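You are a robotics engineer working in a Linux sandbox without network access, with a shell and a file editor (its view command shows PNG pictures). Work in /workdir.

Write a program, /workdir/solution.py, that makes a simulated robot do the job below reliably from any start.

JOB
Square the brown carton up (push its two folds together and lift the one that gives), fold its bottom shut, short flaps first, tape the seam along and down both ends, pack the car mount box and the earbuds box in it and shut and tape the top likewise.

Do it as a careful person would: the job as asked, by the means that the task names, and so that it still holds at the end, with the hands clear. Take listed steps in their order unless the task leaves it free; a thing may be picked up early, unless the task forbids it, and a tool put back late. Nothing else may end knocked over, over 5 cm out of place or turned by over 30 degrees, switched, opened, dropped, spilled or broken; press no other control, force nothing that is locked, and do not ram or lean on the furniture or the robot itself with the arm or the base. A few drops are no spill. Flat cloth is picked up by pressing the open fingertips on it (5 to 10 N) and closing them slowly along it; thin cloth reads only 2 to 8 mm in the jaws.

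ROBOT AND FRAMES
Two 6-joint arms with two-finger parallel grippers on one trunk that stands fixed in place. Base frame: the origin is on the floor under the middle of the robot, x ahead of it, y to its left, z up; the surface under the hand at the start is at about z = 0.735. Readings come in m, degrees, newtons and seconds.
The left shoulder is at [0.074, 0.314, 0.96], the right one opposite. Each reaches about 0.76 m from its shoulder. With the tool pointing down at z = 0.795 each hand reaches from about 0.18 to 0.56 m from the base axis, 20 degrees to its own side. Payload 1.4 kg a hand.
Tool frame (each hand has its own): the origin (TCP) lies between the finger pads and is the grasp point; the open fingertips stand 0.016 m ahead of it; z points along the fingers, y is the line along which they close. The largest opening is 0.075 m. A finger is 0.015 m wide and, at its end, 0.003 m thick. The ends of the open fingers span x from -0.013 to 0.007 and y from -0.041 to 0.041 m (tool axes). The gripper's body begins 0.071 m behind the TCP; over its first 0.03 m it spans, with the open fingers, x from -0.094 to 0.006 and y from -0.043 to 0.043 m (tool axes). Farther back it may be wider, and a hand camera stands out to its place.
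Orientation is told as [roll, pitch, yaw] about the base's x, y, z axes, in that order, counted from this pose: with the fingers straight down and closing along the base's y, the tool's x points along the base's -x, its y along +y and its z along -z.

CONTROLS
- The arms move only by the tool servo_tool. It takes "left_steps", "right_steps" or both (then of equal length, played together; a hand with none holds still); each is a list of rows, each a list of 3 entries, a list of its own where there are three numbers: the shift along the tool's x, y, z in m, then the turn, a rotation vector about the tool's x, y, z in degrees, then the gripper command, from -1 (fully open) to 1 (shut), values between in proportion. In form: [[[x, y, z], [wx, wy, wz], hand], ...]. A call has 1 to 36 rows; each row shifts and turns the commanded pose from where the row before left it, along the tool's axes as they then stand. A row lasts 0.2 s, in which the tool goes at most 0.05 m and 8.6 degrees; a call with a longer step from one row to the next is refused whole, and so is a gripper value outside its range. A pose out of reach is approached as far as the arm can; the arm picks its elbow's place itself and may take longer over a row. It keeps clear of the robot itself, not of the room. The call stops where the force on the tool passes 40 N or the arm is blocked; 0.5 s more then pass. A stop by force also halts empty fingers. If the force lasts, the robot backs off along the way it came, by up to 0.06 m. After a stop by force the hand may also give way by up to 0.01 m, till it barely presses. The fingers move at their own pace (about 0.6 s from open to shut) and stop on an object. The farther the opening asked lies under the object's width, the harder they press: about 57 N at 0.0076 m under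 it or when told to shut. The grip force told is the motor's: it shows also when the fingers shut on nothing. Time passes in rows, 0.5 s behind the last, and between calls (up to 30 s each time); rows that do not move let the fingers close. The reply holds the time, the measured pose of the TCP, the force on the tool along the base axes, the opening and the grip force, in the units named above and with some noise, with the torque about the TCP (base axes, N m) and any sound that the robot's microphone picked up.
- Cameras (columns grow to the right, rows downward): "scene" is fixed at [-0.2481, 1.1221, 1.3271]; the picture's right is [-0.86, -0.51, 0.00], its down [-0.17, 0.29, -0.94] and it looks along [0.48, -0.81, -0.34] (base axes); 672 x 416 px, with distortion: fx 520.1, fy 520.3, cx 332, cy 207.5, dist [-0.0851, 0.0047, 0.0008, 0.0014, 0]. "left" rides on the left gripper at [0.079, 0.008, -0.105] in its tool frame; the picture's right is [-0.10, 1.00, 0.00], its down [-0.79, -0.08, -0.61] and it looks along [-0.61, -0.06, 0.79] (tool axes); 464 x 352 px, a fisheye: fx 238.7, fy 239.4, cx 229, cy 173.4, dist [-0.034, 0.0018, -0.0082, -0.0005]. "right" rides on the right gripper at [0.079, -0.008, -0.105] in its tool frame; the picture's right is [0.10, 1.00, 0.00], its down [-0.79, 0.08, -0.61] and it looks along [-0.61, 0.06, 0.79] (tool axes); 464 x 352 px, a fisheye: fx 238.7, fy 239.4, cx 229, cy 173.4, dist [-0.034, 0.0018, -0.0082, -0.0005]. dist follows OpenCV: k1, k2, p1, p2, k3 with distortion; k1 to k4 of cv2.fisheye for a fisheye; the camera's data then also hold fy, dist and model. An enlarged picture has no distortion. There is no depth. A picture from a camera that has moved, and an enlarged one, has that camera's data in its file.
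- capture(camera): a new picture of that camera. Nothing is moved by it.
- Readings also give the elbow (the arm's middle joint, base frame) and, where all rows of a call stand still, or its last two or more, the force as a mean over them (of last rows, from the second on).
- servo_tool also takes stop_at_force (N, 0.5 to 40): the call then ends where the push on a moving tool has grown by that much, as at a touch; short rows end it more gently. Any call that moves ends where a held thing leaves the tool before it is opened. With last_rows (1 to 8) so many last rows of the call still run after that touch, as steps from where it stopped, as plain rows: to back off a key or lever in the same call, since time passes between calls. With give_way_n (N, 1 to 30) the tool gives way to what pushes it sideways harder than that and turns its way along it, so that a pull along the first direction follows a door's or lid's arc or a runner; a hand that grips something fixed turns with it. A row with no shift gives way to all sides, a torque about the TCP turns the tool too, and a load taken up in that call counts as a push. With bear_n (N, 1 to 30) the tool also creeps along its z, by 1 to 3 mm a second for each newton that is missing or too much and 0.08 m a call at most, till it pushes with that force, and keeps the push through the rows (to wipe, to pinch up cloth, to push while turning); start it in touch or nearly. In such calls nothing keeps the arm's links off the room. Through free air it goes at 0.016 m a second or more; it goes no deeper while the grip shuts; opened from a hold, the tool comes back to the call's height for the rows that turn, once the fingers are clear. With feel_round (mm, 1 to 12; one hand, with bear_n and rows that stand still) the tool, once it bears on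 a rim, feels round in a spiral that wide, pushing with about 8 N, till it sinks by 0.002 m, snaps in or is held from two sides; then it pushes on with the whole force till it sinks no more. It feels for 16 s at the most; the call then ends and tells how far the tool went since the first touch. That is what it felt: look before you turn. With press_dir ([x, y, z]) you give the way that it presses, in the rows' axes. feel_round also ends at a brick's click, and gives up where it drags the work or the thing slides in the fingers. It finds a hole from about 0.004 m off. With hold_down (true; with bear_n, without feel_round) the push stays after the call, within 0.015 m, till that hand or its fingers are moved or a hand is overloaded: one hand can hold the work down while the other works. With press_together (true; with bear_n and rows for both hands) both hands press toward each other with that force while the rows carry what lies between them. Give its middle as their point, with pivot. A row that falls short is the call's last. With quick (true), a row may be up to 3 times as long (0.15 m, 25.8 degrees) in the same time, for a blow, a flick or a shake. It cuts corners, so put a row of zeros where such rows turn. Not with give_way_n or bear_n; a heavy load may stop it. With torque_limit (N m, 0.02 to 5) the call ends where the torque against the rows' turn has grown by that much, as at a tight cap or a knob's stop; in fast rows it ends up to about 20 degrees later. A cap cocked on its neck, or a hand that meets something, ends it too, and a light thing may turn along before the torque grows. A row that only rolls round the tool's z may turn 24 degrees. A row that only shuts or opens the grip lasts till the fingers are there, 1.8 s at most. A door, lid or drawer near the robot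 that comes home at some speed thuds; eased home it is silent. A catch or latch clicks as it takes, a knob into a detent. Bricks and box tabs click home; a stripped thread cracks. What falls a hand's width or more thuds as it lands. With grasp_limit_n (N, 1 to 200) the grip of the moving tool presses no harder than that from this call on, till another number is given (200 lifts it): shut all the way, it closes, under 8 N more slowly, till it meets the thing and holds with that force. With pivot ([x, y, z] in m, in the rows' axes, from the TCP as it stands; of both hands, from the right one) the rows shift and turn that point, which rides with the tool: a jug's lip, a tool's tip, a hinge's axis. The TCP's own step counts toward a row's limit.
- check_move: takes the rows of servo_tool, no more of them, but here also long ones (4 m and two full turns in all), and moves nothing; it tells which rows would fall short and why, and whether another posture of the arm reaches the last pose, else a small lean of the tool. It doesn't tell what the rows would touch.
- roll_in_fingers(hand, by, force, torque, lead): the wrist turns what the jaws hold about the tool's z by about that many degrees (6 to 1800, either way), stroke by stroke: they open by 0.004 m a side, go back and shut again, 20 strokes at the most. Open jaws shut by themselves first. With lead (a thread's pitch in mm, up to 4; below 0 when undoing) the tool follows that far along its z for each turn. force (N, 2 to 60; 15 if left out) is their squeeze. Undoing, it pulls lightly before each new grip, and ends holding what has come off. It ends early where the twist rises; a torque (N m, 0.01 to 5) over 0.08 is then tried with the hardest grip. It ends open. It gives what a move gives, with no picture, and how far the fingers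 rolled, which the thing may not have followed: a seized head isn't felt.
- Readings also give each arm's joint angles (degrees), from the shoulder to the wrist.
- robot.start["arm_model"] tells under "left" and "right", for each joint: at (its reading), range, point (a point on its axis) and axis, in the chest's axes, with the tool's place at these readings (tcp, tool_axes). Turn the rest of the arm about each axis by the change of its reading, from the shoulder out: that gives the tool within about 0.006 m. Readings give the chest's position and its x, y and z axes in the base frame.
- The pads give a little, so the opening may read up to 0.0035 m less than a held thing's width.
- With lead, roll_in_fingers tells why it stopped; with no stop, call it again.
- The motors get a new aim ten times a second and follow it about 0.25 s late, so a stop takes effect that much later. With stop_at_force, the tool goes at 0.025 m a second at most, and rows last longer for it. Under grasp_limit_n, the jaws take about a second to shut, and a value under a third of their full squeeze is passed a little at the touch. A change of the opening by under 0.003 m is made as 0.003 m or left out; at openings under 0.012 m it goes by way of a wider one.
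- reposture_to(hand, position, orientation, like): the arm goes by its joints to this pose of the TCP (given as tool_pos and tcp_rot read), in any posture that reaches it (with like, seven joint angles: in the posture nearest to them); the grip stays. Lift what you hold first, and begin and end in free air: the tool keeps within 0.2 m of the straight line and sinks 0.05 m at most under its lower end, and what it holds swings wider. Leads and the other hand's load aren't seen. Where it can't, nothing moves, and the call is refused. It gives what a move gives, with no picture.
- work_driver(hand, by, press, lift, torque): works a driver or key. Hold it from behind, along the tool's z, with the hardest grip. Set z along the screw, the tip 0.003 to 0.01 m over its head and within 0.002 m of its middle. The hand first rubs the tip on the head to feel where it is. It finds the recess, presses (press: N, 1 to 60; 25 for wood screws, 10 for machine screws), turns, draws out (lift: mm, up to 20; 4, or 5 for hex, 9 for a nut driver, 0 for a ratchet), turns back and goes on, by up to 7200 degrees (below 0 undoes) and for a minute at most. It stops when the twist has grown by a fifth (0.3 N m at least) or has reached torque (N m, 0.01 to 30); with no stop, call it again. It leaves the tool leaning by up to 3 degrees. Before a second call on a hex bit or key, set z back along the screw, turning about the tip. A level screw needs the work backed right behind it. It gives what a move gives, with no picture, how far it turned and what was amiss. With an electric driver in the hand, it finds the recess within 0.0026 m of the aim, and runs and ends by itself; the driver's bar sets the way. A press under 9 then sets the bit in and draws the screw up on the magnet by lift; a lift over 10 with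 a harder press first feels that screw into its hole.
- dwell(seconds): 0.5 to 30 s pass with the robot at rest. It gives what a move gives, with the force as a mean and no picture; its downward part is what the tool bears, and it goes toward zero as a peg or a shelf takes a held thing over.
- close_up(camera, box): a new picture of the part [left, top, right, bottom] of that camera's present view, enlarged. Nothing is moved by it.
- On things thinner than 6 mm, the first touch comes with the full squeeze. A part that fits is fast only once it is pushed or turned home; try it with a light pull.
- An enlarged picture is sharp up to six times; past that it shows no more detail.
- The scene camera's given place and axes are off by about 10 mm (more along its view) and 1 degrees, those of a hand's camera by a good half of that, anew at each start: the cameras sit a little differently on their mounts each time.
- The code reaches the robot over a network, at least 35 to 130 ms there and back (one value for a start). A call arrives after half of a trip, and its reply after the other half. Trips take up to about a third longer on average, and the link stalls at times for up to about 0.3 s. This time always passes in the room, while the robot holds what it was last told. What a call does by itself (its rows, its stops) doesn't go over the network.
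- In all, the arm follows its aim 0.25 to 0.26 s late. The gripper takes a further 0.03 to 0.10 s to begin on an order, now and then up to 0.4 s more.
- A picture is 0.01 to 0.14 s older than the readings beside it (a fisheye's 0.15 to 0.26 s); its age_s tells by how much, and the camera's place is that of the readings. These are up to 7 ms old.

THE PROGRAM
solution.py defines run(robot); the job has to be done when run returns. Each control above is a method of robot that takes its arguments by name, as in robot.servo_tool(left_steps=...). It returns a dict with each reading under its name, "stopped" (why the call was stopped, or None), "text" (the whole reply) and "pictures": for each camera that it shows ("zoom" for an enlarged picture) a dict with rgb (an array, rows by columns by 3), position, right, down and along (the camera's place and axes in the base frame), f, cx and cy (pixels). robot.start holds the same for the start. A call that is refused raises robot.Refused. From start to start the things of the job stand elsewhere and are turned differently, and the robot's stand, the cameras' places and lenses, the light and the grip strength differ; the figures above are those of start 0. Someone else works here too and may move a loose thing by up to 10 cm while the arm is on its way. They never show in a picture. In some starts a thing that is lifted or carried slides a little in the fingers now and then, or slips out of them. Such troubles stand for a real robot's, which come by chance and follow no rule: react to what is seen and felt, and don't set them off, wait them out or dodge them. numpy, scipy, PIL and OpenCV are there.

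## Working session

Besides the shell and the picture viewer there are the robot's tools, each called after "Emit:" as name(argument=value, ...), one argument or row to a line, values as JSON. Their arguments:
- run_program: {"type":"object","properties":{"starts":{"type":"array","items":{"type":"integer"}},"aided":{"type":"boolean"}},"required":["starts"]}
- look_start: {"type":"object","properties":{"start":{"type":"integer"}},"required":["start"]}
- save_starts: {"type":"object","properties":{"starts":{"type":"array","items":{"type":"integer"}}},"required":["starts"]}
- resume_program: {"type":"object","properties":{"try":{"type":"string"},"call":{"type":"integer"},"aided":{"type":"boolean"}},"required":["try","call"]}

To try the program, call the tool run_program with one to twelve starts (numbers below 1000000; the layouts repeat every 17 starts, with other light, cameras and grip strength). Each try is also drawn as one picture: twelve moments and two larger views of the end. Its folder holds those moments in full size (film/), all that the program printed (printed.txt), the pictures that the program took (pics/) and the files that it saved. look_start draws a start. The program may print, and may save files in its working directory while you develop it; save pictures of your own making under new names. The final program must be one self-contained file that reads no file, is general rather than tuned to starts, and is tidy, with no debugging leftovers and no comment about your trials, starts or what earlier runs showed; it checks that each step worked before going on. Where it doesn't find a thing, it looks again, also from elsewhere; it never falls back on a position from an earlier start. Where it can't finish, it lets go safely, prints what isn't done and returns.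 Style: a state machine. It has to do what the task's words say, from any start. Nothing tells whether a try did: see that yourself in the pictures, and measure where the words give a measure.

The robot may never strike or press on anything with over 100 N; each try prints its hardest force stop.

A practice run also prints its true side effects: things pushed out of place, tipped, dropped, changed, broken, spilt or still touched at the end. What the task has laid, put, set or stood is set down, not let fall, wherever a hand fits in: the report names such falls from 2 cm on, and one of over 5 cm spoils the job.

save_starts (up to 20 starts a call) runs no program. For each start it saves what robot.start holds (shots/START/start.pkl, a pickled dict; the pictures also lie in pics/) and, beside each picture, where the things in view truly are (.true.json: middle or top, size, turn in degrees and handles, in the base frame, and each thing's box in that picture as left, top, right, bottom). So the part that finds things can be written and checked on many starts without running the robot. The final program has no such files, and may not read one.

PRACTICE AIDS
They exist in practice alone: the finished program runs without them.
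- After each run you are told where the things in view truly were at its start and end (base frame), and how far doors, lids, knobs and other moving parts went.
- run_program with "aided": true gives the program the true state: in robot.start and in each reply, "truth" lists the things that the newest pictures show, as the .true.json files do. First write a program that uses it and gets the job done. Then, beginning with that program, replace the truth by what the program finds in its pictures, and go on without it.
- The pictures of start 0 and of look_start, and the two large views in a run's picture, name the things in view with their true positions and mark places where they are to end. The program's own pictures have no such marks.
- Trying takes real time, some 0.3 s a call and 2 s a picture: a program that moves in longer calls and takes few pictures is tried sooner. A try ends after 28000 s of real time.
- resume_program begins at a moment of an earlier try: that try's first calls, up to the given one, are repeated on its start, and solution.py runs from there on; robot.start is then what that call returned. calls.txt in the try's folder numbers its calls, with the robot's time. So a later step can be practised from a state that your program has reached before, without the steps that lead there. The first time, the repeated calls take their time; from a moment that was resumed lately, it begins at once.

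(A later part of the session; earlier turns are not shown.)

```bash
cd /workdir && wc -l p/*.py && cat mk.sh && sed -n 1,330p p/40_job.py
```

```text
    78 p/00_base.py
   281 p/10_arm.py
   348 p/20_see.py
   191 p/30_eyes.py
    55 p/35_carton.py
   940 p/40_job.py
    91 p/dev.py
  1984 total
#!/bin/bash
# [HALT=0] [X=src/eN.py] mk.sh STOP [run prefix:call ...]   (STOP: state name, "name,2" or none)
cd /workdir; cat p/[0-9]*.py p/dev.py > solution.py
python3 - "$@" >> solution.py <<'P'
import sys,glob,pickle,base64,os,zlib
st=sys.argv[1]; print('STOP =',repr((st.split(',')[0],int(st.split(',')[1])) if ',' in st else st)); print('HALT =',os.environ.get('HALT','1'))
L=[]
for a in sys.argv[2:]:
    r,c=a.split(':'); S=[s for f in glob.glob(f'/workdir/runs/{r}*/states.pkl') for s in pickle.load(open(f,'rb')) if s['call']==int(c)]
    assert S,a; L+=S[-1:]; print(a,S[-1]['state'],S[-1]['time'],file=sys.stderr)
print('import zlib; STATES = pickle.loads(zlib.decompress(base64.b64decode(%r)))'%base64.b64encode(zlib.compress(pickle.dumps(L))))
P
cat $X src/r.py >> solution.py; python3 -m py_compile solution.py


# ---------------------------------------------------------------- the job

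REST = (0, 5, 100, 70, 90, 0)
SURVEY = (((0, 5, 100, 70, 90, 0), (12, 15, 95, 39, 66, -70)),
          ((-15, -5, 141, 24, 53, -23), (37, -1, 106, 53, 109, 30)),
          ((2, 18, 93, 53, 44, -29), (7, -7, 141, 15, 52, -26)),
          ((14, 39, 50, 71, 45, 58), (-3, -7, 127, 62, 55, -91)),
          ((26, -5, 131, 22, 74, 22), (-10, 35, 89, 69, 49, 17)),
          ((35, -12, 123, 43, 61, -47), (0, 5, 100, 70, 90, 0)))
NEAR, FAR = (.12, .12, 40), (.2, .26, 90)       # how far from its last place a thing is looked for
MIDDLE = vec(.425, 0, -90)      # where the standing carton is worked on
CAMERA = vec(.079, 0, -.105)
GUN, FLIPPED_GUN, UPENDED_GUN = 'tape gun', 'upside-down tape gun', 'tape gun on its roll'
STANCES = {GUN: np.eye(3), FLIPPED_GUN: turn(X * 180), UPENDED_GUN: turn(-Y * 20.5) @ turn(-X * 90)}
GUN_REST = vec(.39, -.44, 55)       # here the right hand can take the gun either way round
ROLLER, ROLLER_RADIUS = vec(.2235, -.034, 0), .012
WIDTHS = {GUN: .023, 'car mount box': .054, 'earbuds box': .054}      # as the jaws read them
GRIP_DEPTH = .026
# For packing: how far behind its middle a box is gripped, the hand's pitch, and the box's offset in the carton.
PACKING = {'car mount box': (.03, 6, -.008), 'earbuds box': (.02, 0, -.01)}

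# The pose of a held thing's own axes in the tool's, and where and how it shows in the hand's camera.
Held = namedtuple('Held', 'name at axes mask pattern')


def alike(seen, place, distance, angle):
    """Whether a thing was seen, and so near to this place (x, y, yaw)."""
    return seen is not None and norm((seen - place)[:2]) < distance and abs(wrap(seen[2] - place[2])) < angle


class Job:
    """The state machine. Each state does one step, checks it, and names the state to come."""

    def __init__(self, robot):
        self.body = Body(robot)
        self.eyes = Eyes(self.body)
        self.left, self.right = self.arms = self.body.arms
        self.board = self.bench = self.carton = self.gun_home = None
        self.places = {}        # (x, y, yaw) of the boxes and the gun
        self.held = {arm: None for arm in self.arms}
        self.packed, self.ends_taped = [], 0

    # ------------------------------------------------------------ looking

    def viewpoint(self, arm, target, azimuth, slope):
        """The pose with the camera on the target that looks most nearly this way and is easy to reach."""
        for swing, dip, distance in itertools.product((0, 15, -15, -30), (0, -8, 8, -16), (.38, .33, .44)):
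            way = heading(-arm.side * (azimuth + swing)) * cos(slope + dip) - UP * sin(slope + dip)
            view = Goal(target - way * distance, rpy(0, slope + dip - 72, atan2(way[1], way[0])), OPEN, at=CAMERA)
            if arm.ease(view) > 8 and view.p[1] * arm.side > .15:
                return view
        return arm.posture(REST, OPEN)

    def look(self, target, azimuth, slope=48, arms=None):
        arms = arms or self.arms
        self.body.fly({arm: self.viewpoint(arm, target, azimuth, slope) for arm in arms})
        self.views = [self.eyes.take(arm) for arm in arms]

    def find_carton(self, *stances, arms=None):
        """Looks for the carton as it was last known, or as one of the stances given; first near
        its place, then from other sides and all over the table."""
        stances, best = stances or [self.carton], (0, None)
        for azimuth, spans in ((60, NEAR), (80, NEAR), (40, FAR), (70, FAR)):
            self.look(stances[0].centre + UP * .02, azimuth, arms=arms)
            best = max(best, self.match(stances, spans), key=lambda found: found[0])
            if best[0] > .55:
                self.carton = best[1]
                return self.carton
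        raise Trouble('the carton is not seen as it should stand')

    def match(self, stances, spans):
        """The share of the edges shown for the stance that suits the last views best, and that stance."""
        found = []
        for stance in stances:
            x, quality = self.eyes.locate(self.views, lambda *x: Carton(*x, *stance[4:]).blocks(), stance[:4],
                                          [.01 if stance.shear < 5 else 8], spans)
            found.append((quality, Carton(*x, *stance[4:])))
            if quality > .8:
                break
        return max(found, key=lambda match: match[0])

    def on_carton(self, middle, spans):
        """What the last views show of a patch, given from the carton's top toward the left, away and up."""
        carton = self.carton
        points = carton.top + grid(middle, spans, [.005] * 3) @ vec(carton.left, carton.away, UP)
        return visible(self.views, points, carton.blocks())

    def taped(self, along, up, spans):
        """Whether a patch in line with the seam is redder than the card beside it."""
        strip, *bare = (self.on_carton((along, across, up), spans) @ (2, 1, 0) for across in (0, -.05, .05))
        bare = np.concatenate(bare)
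        return len(strip) > 0 and len(bare) > 0 and np.mean(strip > np.median(bare) + .035) > .85

    def strip_shows(self):
        """Whether tape is seen down the right end and along the seam to beyond its middle."""
        seam = self.taped(-.04, CARD, (.06, .01, 0))
        for azimuth in (85, 70, 50):
            self.look(self.carton.top, azimuth, 34, [self.right])
            seam = seam or self.taped(-.04, CARD, (.06, .01, 0))
            if seam and self.taped(-HALF_LENGTH - .002, -.022, (0, .01, .01)):
                return True
        return False

    def holds(self, name):
        """Looks down into the open carton: whether the box's colour shows there, lighter than the card."""
        carton, arm, box = self.carton, self.left, BOXES[name]
        self.rest(self.right)
        self.body.fly({arm: Goal(level(carton.top + carton.left * .02) + UP * .96, carton.leaning(arm, 0, 20), OPEN)})
        points = grid(UP * (self.load_top() + box.size[2]), (.1, .07, 0), [.004] * 3) @ vec(carton.left, carton.away, UP)
        features, trusted = self.eyes.take(arm).look_at(level(carton.top) + points[None])
        light = features[..., 2] > np.median(features[..., 2][trusted])
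        return (likeness(features, box.colour) * light * trusted).sum() * .004 ** 2 > .05 * box.size[:2].prod()

    def load_top(self):
        return BOARD_TOP + CARD + sum(BOXES[name].size[2] for name in self.packed)

    def floor(self, points):
        """The height of the board or the table under each point; nan off the table."""
        x, y, _ = ((np.atleast_2d(points) - vec(*self.board[:2], 0)) @ turn(UP * self.board[2])).T
        table = np.where((abs(x - .15) < .41) & (abs(y) < .58), BOARD_TOP - .006, np.nan)
        return np.where((abs(x) < .23) & (abs(y) < .49), BOARD_TOP, table)

    def origin(self, name, place):
        """The middle of a box's foot, or of the gun's handle."""
        floor = np.nan_to_num(self.floor(vec(*place[:2], 0))[0], nan=BOARD_TOP)
        return vec(*place[:2], floor if name in BOXES else BOARD_TOP + .029)

    def spot(self, name, views, guess, spans):
        """The place of a box or the gun in these views, or None. Looked for near its last place,
        it has most likely stayed there."""
        def gun(x, y, yaw, z):
            return gun_blocks(vec(x, y, z), turn(UP * yaw) @ STANCES[name])

        height = self.origin(name, guess)[2]
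        if name in BOXES:
            place, quality = self.eyes.locate_box(views, BOXES[name], height, guess, spans)
            stayed, match = find_print(views[0], BOXES[name], grid(guess, (.012, .012, 12), (.004, .004, 6)), height)
        else:
            place, quality = self.eyes.locate(views, gun, (*guess, height), [.008], spans)
            _, match, stayed = self.eyes.settle(views, gun, (*guess, height), [.008])
        if spans is NEAR and match > max(.4, quality - .2):
            place = stayed
        elif quality < (.48 if name in BOXES else .6):
            return None
        return vec(*place[:2], wrap(place[2]))

    def search(self, arm, *names):
        """Looks all over this arm's side of the table for any of these things. Names the one found."""
        views = []
        for q in (REST, (-35, 0, 110, 55, 90, 0), (35, 0, 110, 55, 90, 0), (0, -15, 130, 25, 90, 0)):
            self.body.fly({arm: arm.posture(q, OPEN)})
            views.append(self.eyes.take(arm))
            for name in names:
                self.places[name] = self.spot(name, views, (.42, .3 * arm.side, 0), (.26, .4, 175))
                if self.places[name] is not None:
                    return name
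        raise Trouble(f'the {names[0]} is not found')

    # ------------------------------------------------------------ picking and placing

    def ease(self, arm, *holds):
        """The arm's ease in coming down to these holds; less where the hand comes near the board or the carton."""
        goals = [backed(hold, distance) for hold in holds for distance in (0, .11)]
        points = np.concatenate([goal.p + (np.r_[HAND, PALM] - goal.at) @ goal.R.T for goal in goals])
        room = min(points[:, 2].min() - BOARD_TOP, self.carton.distance(points) if self.carton.standing else np.inf)
        return min(arm.ease(*goals), (room - .01) * 600)

    def approach(self, arm, name, holds, aside):
        """Comes down over a thing, this far aside, and looks at it on the way. Gives the easiest
        of holds(place), or None if the thing is not where it was."""
        def easiest():
            now = arm.pose()[1]
            hold = max(holds(self.places[name]), key=lambda goal: self.ease(arm, goal) + 6 * (norm(rotvec(goal.R @ now.T)) < 45))
            if self.ease(arm, hold) < -5.5:
                raise Trouble(f'the {name} cannot be taken where it is')
            return hold

        if self.places[name] is None:
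            self.search(arm, name)
        for height in (.11, .07, .038):
            place, hold = self.places[name], easiest()
            self.body.reach({arm: backed(hold._replace(p=hold.p + hold.R[:, 0] * aside), height)}, .25, height == .11)
            seen = self.places[name] = self.spot(name, [self.eyes.take(arm)], place, NEAR)
            if not alike(seen, place, .018, 12):
                self.body.move({arm: backed(hold, .11)})
                return None
        return easiest()

    def pick(self, arm, name, holds):
        hold = next(filter(None, (self.approach(arm, name, holds, aside) for aside in (0, 0, .02, -.02))), None)
        if hold is None:
            raise Trouble(f'the {name} does not stay where it is seen')
        self.body.reach({arm: [backed(hold, .032), hold]}, .06)
        self.body.grip(arm, SHUT, 6, grasp_limit_n=200 if name == GUN else 30)
        if abs(arm.opening - WIDTHS[name]) > .007:
            self.body.grip(arm, OPEN, grasp_limit_n=200)
            self.body.move({arm: backed(hold, .11)})
            raise Trouble(f'the {name} was missed')
        (p, R), place = arm.pose(ZERO), self.places[name]
        axes = R @ hold.R.T @ turn(UP * place[2])
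        origin, view = self.origin(name, place), self.eyes.take(arm)
        mask = view.covered(gun_blocks(origin, axes) if name == GUN else box_blocks(BOXES[name], origin, axes))
        self.held[arm] = Held(name, R.T @ (origin - p) * vec(1, 0, 1), R.T @ axes, mask, view.pattern(mask))
        self.weigh(arm)

    def check_hold(self, arm):
        """Looks whether what is held still sits in the fingers as it was taken. Gives the view past it."""
        held, view = self.held[arm], self.eyes.take(arm)
        if view.pattern(held.mask) @ held.pattern < .2:
            raise Trouble(f'the {held.name} has slid in the fingers')
        view.hidden |= cv2.dilate(np.uint8(held.mask), np.ones((9, 9), np.uint8))
        return view

    def weigh(self, arm):
        held = self.held[arm]
        arm.weight = 0
        if held:
            arm.weight, centre = (4.1, vec(.12, .01, 0)) if held.name == GUN else (BOXES[held.name].weight, ZERO)
            arm.weight_at = held.at + held.axes @ centre

    def lose(self, arm):
        """The hand no longer bears its thing, which has to be seen before its place is known."""
        self.places[self.held[arm].name] = self.held[arm] = None
        self.weigh(arm)

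    def carried(self, arm, p, axes, push=ZERO, at=ZERO):
        """The goal that brings the point `at` of the held thing to p, and its axes to `axes`."""
        held = self.held[arm]
        return Goal(p, axes @ held.axes.T, SHUT, push, held.at + held.axes @ at)

    def resting(self, arm, place):
        return self.carried(arm, self.origin(self.held[arm].name, place), turn(UP * place[2]))

    def let_go(self, arm, goal):
        """Lowers what is held the last bit, till it stands, and opens the hand."""
        self.body.move({arm: raised(goal, .02)}, .1)
        self.body.move({arm: goal}, .04)
        self.lose(arm)
        self.body.move({arm: goal._replace(push=-UP)}, .04)
        self.body.grip(arm, OPEN, grasp_limit_n=200)

    def put(self, arm, place):
        """Sets down what is held, and looks whether it stands where it should."""
        name, goal = self.held[arm].name, self.resting(arm, place)
        self.body.move({arm: backed(goal, .07)}, .15)
        self.let_go(arm, goal)
        self.body.move({arm: backed(goal, .11)._replace(grip=OPEN)})
        seen = self.places[name] = self.spot(name, [self.eyes.take(arm)], place, NEAR)
        if not alike(seen, place, .028, 18):
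            raise Trouble(f'the {name} is not where it was put')

    def shift(self, arm, place):
        """Moves what was just picked to another place on the table."""
        p, R = arm.pose()
        self.body.move({arm: [Goal(p + UP * .02, R), backed(Goal(p + UP * .02, R), .06)]})
        self.put(arm, place)

    def box_holds(self, name, place, back, pitch):
        p = self.origin(name, place) + UP * (BOXES[name].size[2] - GRIP_DEPTH)
        return [Goal(p - heading(yaw) * back, rpy(0, pitch, yaw), OPEN) for yaw in (place[2], place[2] + 180)]

    def gun_hold(self, place, nose, lean, tilt=0):
        """A grip of the handle with the gun's nose toward the tool's x (1) or away from it (-1).
        The hand leans along the handle and tilts across it."""
        axes = turn(UP * place[2])
        return Goal(self.origin(GUN, place) + axes @ vec(.03, 0, 0),
                    axes @ turn(X * tilt) @ np.diag([nose, -nose, -1]) @ turn(Y * lean * nose), OPEN, at=ZERO)

    def pick_gun(self, *grip):
        self.pick(self.right, GUN, lambda place: [self.gun_hold(place, *grip)])

    def move_gun(self, target):
        """Lays the gun down elsewhere, in the grip that is easiest at both places."""
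        def merit(grip):
            ease = self.ease(arm, *[self.gun_hold(place, *grip) for place in (self.places[GUN], target)])
            return min(ease, 0) - abs(grip[2]) / 12, ease

        arm = self.right
        self.rest(*self.arms)
        if self.places[GUN] is None and self.search(arm, GUN, UPENDED_GUN) == UPENDED_GUN:
            self.tip_gun_over()
        self.pick_gun(*max(itertools.product((-1, 1), (10, 20, 30, 40), (0, 12, -12, 24, -24)), key=merit))
        if self.gun_home is None:
            self.gun_home = self.places[GUN]
        self.shift(arm, target)
        self.rest(arm)

    def tip_gun_over(self):
        """A gun that has slipped out of the hand may stand on its roll. A fingertip lays it on its side."""
        arm, place = self.right, self.places.pop(UPENDED_GUN)
        spot, face = self.origin(GUN, place) + heading(place[2]) * .106 + UP * .055, heading(place[2] + 90)
        before, after = arm.pointing(spot + face * .048), arm.pointing(spot - face * .025)
        self.body.fly({arm: arm.above(before, .1)})
        self.body.reach({arm: before})
        self.body.move({arm: after}, .04)
        self.body.move({arm: arm.above(before, .1)})
        self.search(arm, GUN)

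    def rest(self, *arms):
        self.body.fly({arm: arm.posture(REST) for arm in arms})

    # ------------------------------------------------------------ states: making room

    def survey(self):
        views = []
        for pair in SURVEY:
            self.body.fly({arm: arm.posture(q, OPEN) for arm, q in zip(self.arms, pair)})
            views += [self.eyes.take(arm) for arm in self.arms]
        flat, self.board, quality = self.eyes.calibrate(views)
        if quality < .5:
            raise Trouble('the flat carton and the board are not seen clearly')
        self.carton = Carton(*flat, 2.0, False, UNFOLDED, UNFOLDED)
        self.right.wall = self.board[1] - .6
        self.bench = vec(.435, np.clip(self.board[1], -.135, -.085) + .11, 0)
        for name in BOXES:
            self.places[name] = self.spot(name, views[0::2], (.42, .17, 0), (.25, .3, 175))
        self.places[GUN] = self.spot(GUN, views[1::2], (.38, -.56, 10), (.2, .27, 60))
        return 'make_room'

    def outline(self, name, place, margin):
        corners = grid(ZERO, np.r_[BOXES[name].size[:2] / 2 + margin, 0], np.r_[BOXES[name].size[:2] / 2 + margin, 1])
        return moved(corners, np.array([place]))[0]

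    def in_the_way(self, name, place, margin=0):
        x, y, _ = (self.outline(name, place, margin) - self.bench).T
        return ((abs(x) < .16) & (y < .2)).any()

    def box_ease(self, name, place, back, pitch):
```

```bash
cd /workdir && sed -n 330,640p p/40_job.py
```

```text
    def box_ease(self, name, place, back, pitch):
        return max(self.ease(self.left, hold) for hold in self.box_holds(name, place, back, pitch))

    def packable(self, name, place):
        return self.box_ease(name, place, *PACKING[name][:2])

    def parking_place(self, name):
        """The nearest level, free place out of the way from which a box can be packed, and the hand's
        pitch for taking it there."""
        now = self.places[name]
        pitches = {pitch: self.box_ease(name, now, 0, pitch) for pitch in (15, 0, -12, -24, -36)}
        wanted = min(8, max(pitches.values()))
        places = sorted(grid((.4, .27, 15), (.2, .21, 75), (.02, .01, 30)), key=lambda place: norm((place - now)[:2]))
        for (apart, margin), place in itertools.product(((.125, 8), (.1, 5), (.09, 0)), places):
            if (np.ptp(self.floor(self.outline(name, place, .008))) == 0 and not self.in_the_way(name, place, .01)
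                    and all(norm((place - self.places[other])[:2]) > apart for other in {*BOXES} - {name, *self.packed})
                    and self.packable(name, place) > margin):
                ease, pitch = max((min(ease, self.box_ease(name, place, 0, pitch)), pitch) for pitch, ease in pitches.items())
                if ease >= wanted:
                    return place, pitch
        raise Trouble(f'there is no room for the {name}')

    def park(self, name):
        """Moves a box aside if it would be hit, or could not be taken as packing needs."""
        arm, (margin, ease) = self.left, (-.02, -2) if self.ends_taped else (0, 4)
        if self.in_the_way(name, self.places[name], margin) or self.packable(name, self.places[name]) < ease:
            place, pitch = self.parking_place(name)
            self.pick(arm, name, lambda place: self.box_holds(name, place, 0, pitch))
            self.shift(arm, max((place, place + (0, 0, 180)), key=lambda way: arm.ease(self.resting(arm, way))))

    def make_room(self):
        names = [name for name in BOXES if name not in self.packed]
        for name in names:
            if self.places[name] is None:
                self.search(self.left, name)
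        for name in names:
            self.park(name)
        return 'pack' if self.ends_taped else 'place_flat'

    def slide(self, step, handle):
        """Two fingertips press on the flat carton, `handle` to either side of its middle, and slide it
        by a step (x, y, yaw)."""
        carton = self.carton
        heights = {arm: BOARD_TOP + 2 * CARD for arm in self.arms}

        def spot(arm, share):
            middle = level(carton.centre + step * share) + UP * heights[arm]
            return middle + turn(UP * step[2] * share) @ handle * arm.side

        def finger(arm, share, force=0, drag=0):
            ahead = unit(spot(arm, share + .01) - spot(arm, share))
            return arm.pointing(spot(arm, share), push=ahead * drag - UP * force)

        self.body.fly({arm: raised(finger(arm, 0), .06) for arm in self.arms})
        self.body.move({arm: [raised(finger(arm, 0), .005), finger(arm, 0, 5)] for arm in self.arms}, .1)
        heights = {arm: arm.pose()[0][2] - .002 for arm in self.arms}
        self.body.move({arm: [finger(arm, share, 6, 3.6) for share in np.linspace(0, 1, 7)] for arm in self.arms}, .07)
        self.body.insist([{arm: finger(arm, 1, 6, 3.6) for arm in self.arms}], .04)
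        self.body.move({arm: [finger(arm, 1, force) for force in (6, 4, 2, 1, 0)] + [raised(finger(arm, 1), .06)]
                        for arm in self.arms})
        self.carton = Carton(*(step + carton[:3]), *carton[3:])

    def place_flat(self):
        """Slides the flat carton to where both hands reach it well."""
        for _ in range(7):
            flat = self.find_carton()
            step = vec(self.bench[0], self.bench[1] - .11, -90) - flat[:3]
            if (abs(step) < (.018, .02, 7)).all():
                return 'square'
            if abs(step[2]) > 20:       # its corners swing wide, and must stay clear of what is behind the board
                step[0] = min(step[0], self.board[0] + .025 - flat.x)
            step *= min(1, 45 / (abs(step[2]) + 1), .15 / norm(step[:2]))
            way = heading(90 - step[2] / 2)
            self.slide(step, way / max(abs(way @ flat.left) / .165, abs(way @ flat.away) / .1, 1 / .145))
        raise Trouble('the flat carton does not slide into place')

    # ------------------------------------------------------------ states: squaring up

    def square(self):
        """Pushes the two folds together and lifts the right one, till the walls lean the other way.
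        They only give when pushed at the height of their hinges. With the hands resting on the
        board, the fingers' lean and gap put a tip just there."""
        carton, left, right = self.carton, self.left, self.right
        u, yaw = carton.left, carton.yaw + 90

        def finger(arm, p, push=ZERO, lean=40):
            return Goal(p, rpy(-lean, 0, yaw), SHUT, push) if arm is left else Goal(p, rpy(35, 0, yaw), gap(.01), push)

        def diagonal(shear):
            """From the left fold to the right one."""
            return UP * WIDTH * sin(shear) - u * (LENGTH + WIDTH * cos(shear))

        def squeeze(reach, force, lean=40):
            push = unit(reach) * force
            return {left: finger(left, stop, level(push) * .8 - UP * 3, lean), right: finger(right, stop + reach, -push)}

        def span():
            return norm(left.pose()[0] - right.pose()[0])

        first = diagonal(carton.shear)
        beside = {arm: level(carton.centre - (first / 2 - u * off) * arm.side) + UP * BOARD_TOP
                  for arm, off in ((left, .018), (right, .026))}
        self.body.fly({arm: finger(arm, p + UP * (.075 + first[2])) for arm, p in beside.items()})
        self.body.move({arm: finger(arm, p + UP * .02) for arm, p in beside.items()})
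        self.body.move({arm: finger(arm, p - UP * .002, -UP * 3) for arm, p in beside.items()}, .03)
        stop, start = left.pose()[0] - UP * .002, right.pose()[0] + UP * max(0, first[2] - .016)
        self.body.move({left: finger(left, stop, -u * 2 - UP * 3),
                        right: [finger(right, start + UP * .002), finger(right, start + UP * .002 + u * .04, u)]}, .04)
        start = vec(*right.pose()[0][:2], start[2])
        self.body.move({right: [finger(right, start, u * force - UP * 3 * (first[2] < .016)) for force in (1, 4)]}, .04)
        stop, shut = vec(*left.pose()[0][:2], stop[2]), span()
        for force in (6, 7.5, 9, 11, 13, 15.5, 18, 21):
            tilt = max(min(force * 2.5 - 9, 15), atan2(first[2], -first @ u))
            self.body.move(squeeze((UP * sin(tilt) - u * cos(tilt)) * shut, force), .05)
            if span() < shut - .012 - force * .0006:
                break
        else:
            self.body.move(in_turn(*[squeeze(unit(first) * shut, force) for force in (7, 0)]), .05)
            raise Trouble('the carton does not open')
        self.body.move(in_turn(*[squeeze(diagonal(shear), force, lean) for shear, force, lean in (
            (50, 9, 40), (70, 7, 40), (90, 6, 44), (105, 5, 51), (120, 5, 58)) if shear > carton.shear + 15]), .07)
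        self.body.wait(10)
        self.body.move(in_turn(squeeze(diagonal(100), 2, 58), squeeze(diagonal(80) * 1.07, 0, 58)), .08)
        self.body.move({left: Goal(stop + u * .08 + UP * .14, rpy(-40, -10, yaw)),
                        right: finger(right, stop + diagonal(75) + UP * .09)})
        x, y, _ = stop - u * .005 + diagonal(70) / 2
        self.carton = carton._replace(x=x, y=y, shear=70)
        return 'ease_creases'

    def ease_creases(self):
        """Leans the walls far over for a while, so that they spring back to square."""
        carton = self.find_carton(*[self.carton._replace(shear=shear) for shear in (80, 65, 50)])
        u, arm = carton.left, self.right
        floor = carton.centre - WIDTH / 2 * (UP * sin(carton.shear) - u * cos(carton.shear))

        def finger(angle, force, lift=0):
            p = floor - u * (.03 + WIDTH * cos(angle)) + UP * (WIDTH * sin(angle) + CARD + lift)
            return Goal(p, rpy(15, -12, carton.yaw + 90), SHUT, -UP * force)

        self.body.fly({self.left: self.left.posture(REST), arm: finger(carton.shear, 0, .05)})
        self.body.move({arm: [finger(carton.shear, 0), finger(carton.shear, 4), finger(100, 4.5),
                              finger(117, 4.5), finger(137, 6)]}, .06)
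        self.body.wait(15)
        self.body.move({arm: [finger(115, 1.5), finger(100, 0), finger(90, 0, .015)]}, .04)
        self.body.move({arm: finger(90, 0, .07)})
        x, y, _ = floor
        carton = self.find_carton(*[carton._replace(x=x, y=y, shear=shear) for shear in (90, 75, 55)])
        if carton.shear < 85:
            raise Trouble('the carton does not stay square')
        return 'tip_up'

    def tip_up(self):
        """Pinches the upper flap on the robot's side and stands the carton on its other end."""
        carton, arm = self.carton, self.right
        shut = carton.near == FOLDED
        depth, hang, foot, aside = ((HEIGHT / 2 + CARD, 60, self.bench[0] - .06, .005) if shut else
                                    (HEIGHT / 2 + FLAP, 50, self.bench[0] - .09, self.bench[1] - .035))

        def pinch(tilt, edge, bend, lift, grip, swing=40, short=0):
            """`edge` is where the lower edge of the other end stands."""
            axes = turn(UP * (carton.yaw + 90) * (1 - tilt / 90)) @ turn(Y * tilt)
            centre = vec(edge, carton.y if tilt < 46 else aside - short * (not shut), BOARD_TOP + lift) + turn(Y * tilt) @ vec(-depth, 0, .078)
            way, normal = axes @ vec(-cos(bend), 0, -sin(bend)), axes @ vec(-sin(bend), 0, cos(bend))
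            return Goal(centre + axes @ vec(-.051, 0, .0765) + way * .048,
                        frame(-way * cos(swing) + axes[:, 1] * sin(swing), y=-normal), grip, at=ZERO)

        edge = carton.x + depth
        hold = pinch(0, edge, -22, -.004, OPEN, 30)
        behind = hold._replace(p=hold.p - hold.R[:, 2] * .06)
        self.body.fly({self.left: self.left.posture(REST), arm: raised(behind, .05)})
        self.body.move({arm: raised(behind, -.02)})
        self.body.move({arm: [raised(hold, -.012), hold]}, .075)
        self.body.grip(arm, SHUT, 5)
        self.body.move({arm: [pinch(20, edge - .025, -18, -.005, SHUT), pinch(45, foot + .08, -15, .004, SHUT),
                              pinch(hang, foot, -15, .006, SHUT, short=.02), pinch(hang, foot, -15, -.018, SHUT, short=.02),
                              pinch(72, foot, -5, -.016, SHUT)]}, .07)
        self.body.grip(arm, .45, 3)
        upright = pinch(92, foot, 12, -.005, .45)
        self.body.move({arm: [pinch(82, foot, 5, -.005, .45), upright]}, .05)
        self.body.grip(arm, OPEN, 3)
        self.body.move({arm: upright._replace(p=upright.p - upright.R[:, 2] * .08 + UP * .01, grip=OPEN)})
        standing = Carton(self.bench[0], aside + .025, -90, 94, True, UNFOLDED, carton.near)
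        if not self.find_carton(standing, carton).standing:
            raise Trouble('the carton did not come to stand')
        return 'pack' if shut else 'true_up'

    def true_up(self):
        """In standing up, the carton goes out of square. The left hand pinches the near flap while
        the right one pushes the right end till it is square again."""
        carton, left, right = self.aligned(), self.left, self.right

        def side(shear):
            """From the near wall to the far one."""
            return WIDTH * (carton.left * cos(shear) + carton.away * sin(shear))

        def finger(shear, off, force=0):
            p = near - carton.left * (HALF_LENGTH + off) + side(shear) * .78 + UP * .05
            return Goal(p, carton.leaning(right, 35, 20), SHUT, carton.left * force)

        near = carton.top - side(carton.shear) / 2
        pinch = Goal(near + carton.left * .025 + UP * .052, carton.leaning(left, 30), OPEN, at=ZERO)
        clear = {left: backed(pinch, .065), right: raised(finger(carton.shear, .035), .05)}
        self.body.fly(clear)
        self.body.reach({left: pinch, right: finger(carton.shear, .03)})
        self.body.grip(left, SHUT, 5)
        self.body.move({right: [finger(carton.shear, .004), finger(87, .004, 1.5), finger(carton.shear, .03)]}, .04)
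        self.body.grip(left, OPEN)
        self.body.move(clear)
        if self.find_carton(carton._replace(shear=89)).shear > 94:
            raise Trouble('the standing carton does not stay square')
        return 'fold_short_flaps'

    # ------------------------------------------------------------ states: shutting an opening

    def fold_short_flaps(self):
        """Presses them far down into the carton, so that they spring back to level."""
        carton = self.aligned()

        def hinge(arm):
            return carton.left * arm.side * .112 - UP * .004, carton.left * arm.side

        def finger(arm, fold, moment=0, off=.006):
            """Coming out again, the hands keep further apart."""
            radius, spread = (.045, 5) if fold and not moment else (.05, 0)
            p, normal = carton.on_flap(*hinge(arm), fold, radius, off)
            inward = np.interp(fold, (0, 60, 110, 128, 143), (35, 30, 24, 22, 19)) + spread
            return Goal(p, carton.leaning(arm, inward, np.interp(fold, (0, 110), (15, 10))), SHUT, -normal * moment / radius)

        def folds():
            return [carton.fold_at(*hinge(arm), arm.pose()[0]) for arm in self.arms]

        self.body.fly({arm: raised(finger(arm, 0, off=.035), .06) for arm in self.arms})
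        self.body.move({arm: finger(arm, 0, off=.035) for arm in self.arms})
        self.body.move({arm: [finger(arm, 0)] + [finger(arm, fold, .35) for fold in (20, 45, 70, 90)]
                        for arm in self.arms}, .06)
        if min(folds()) > 60:
            self.body.move({arm: [finger(arm, fold, .35) for fold in (110, 128, 143)] for arm in self.arms}, .06)
            self.body.wait(10)
        deepest = min(folds())
        self.body.move({arm: [finger(arm, fold, off=off) for fold, off in ((135, .006), (110, .01), (85, .02), (60, .04))
                              if fold < deepest] + [raised(finger(arm, 0, off=.02), .06)] for arm in self.arms}, .12)
        if deepest < 135:
            raise Trouble('the short flaps do not go down')
        self.find_carton(carton._replace(near=SHORT_IN, shear=92))
        return 'fold_long_flaps'

    def fold_long_flaps(self):
        """The right hand draws the far flap down while the left one braces the carton, and then
        holds the carton by that flap while the left one pushes the near flap down."""
        carton, left, right = self.aligned(), self.left, self.right

        def hinge(arm):
            return -carton.away * arm.side * .0765, -carton.away * arm.side

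        def finger(arm, fold, force=0, off=.005):
            p, normal = carton.on_flap(*hinge(arm), fold, np.interp(fold, (0, 36, 72, 90), (.059, .061, .052, .056)), off)
            forward = np.interp(fold, (0, 90), (22, 4) if arm is right else (-10, 0))
            return Goal(p + carton.left * arm.side * .022, carton.leaning(arm, 45, forward), SHUT, -normal * force)

        def brace(push, off=.004):
            p = carton.on_flap(*hinge(left), 0, -.008, off)[0]
            return Goal(p - carton.left * .03, carton.leaning(left, 38, 32), SHUT, -level(push))

        def anchor(push):
            return Goal(pinned, carton.leaning(right, 36), SHUT, -UP * 8.5 - level(push) * .75)

        def fold(arm, other, hold):
            def stage(*flap):
                return {arm: finger(arm, *flap), other: hold(finger(arm, *flap).push)}

            self.body.move(stage(first[arm], 1), .06)
            self.body.insist([stage(angle, force * min(1, (angle - first[arm]) / 18)) for angle, force in (
                (18, 6), (36, 6), (54, 6.5), (72, 7.5), (90, 10)) if angle > first[arm]], .05)
            miss = arm.pose()[0] - finger(arm, 90).p
            return -.02 < miss[2] < .008 and norm(miss) < .035

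        first = {right: carton.near[0], left: carton.near[2]}
        self.body.fly({left: raised(brace(ZERO, .045), .1), right: raised(finger(right, first[right], off=.035), .04)})
        self.body.reach({left: brace(ZERO, .025), right: finger(right, first[right], off=.03)})
        away = [brace(ZERO, .03), raised(brace(ZERO, .045), .1)]
        if fold(right, left, brace):
            pinned = right.pose()[0]
            self.body.move({left: [brace(ZERO, .03), finger(left, 0, off=.035), finger(left, first[left], off=.03)],
                            right: anchor(ZERO)})
            if fold(left, right, anchor):
                self.body.wait(8)
            away = [finger(left, 70, off=.01), raised(finger(left, 50, off=.035), .05)]
        self.body.move({left: away, right: [finger(right, 70, off=.01), raised(finger(right, 50, off=.035), .05)]}, .1)
        if min(self.find_long_flaps()) < 30:
            raise Trouble('the long flaps do not go down')
        return 'tape' if self.gun_home is not None else 'turn_gun'

    def find_long_flaps(self):
        folds = itertools.product((53, 32, 5), (97,), (53, 32, 5), (97,))
        return self.find_carton(*[self.carton._replace(near=near) for near in folds]).near[::2]

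    def turn_gun(self):
        """The gun can only be taken the wrong way round where it lies, so it is first laid down turned."""
        self.move_gun(GUN_REST)
        return 'tape'

    def holding(self, lift, force, opening):
        """The left hand's open fingers on the two long flaps."""
        carton = self.carton
        return Goal(carton.top + carton.left * .05 + UP * (.004 + lift), carton.leaning(self.left, 38), gap(opening),
                    -UP * force)

    def tape(self):
        """Runs a strip up the right end and along the seam, while the left hand holds the flaps down."""
        carton, (left, right) = self.aligned(), self.arms
        self.body.fly({left: backed(self.holding(.06, 0, .07), .04)})
```

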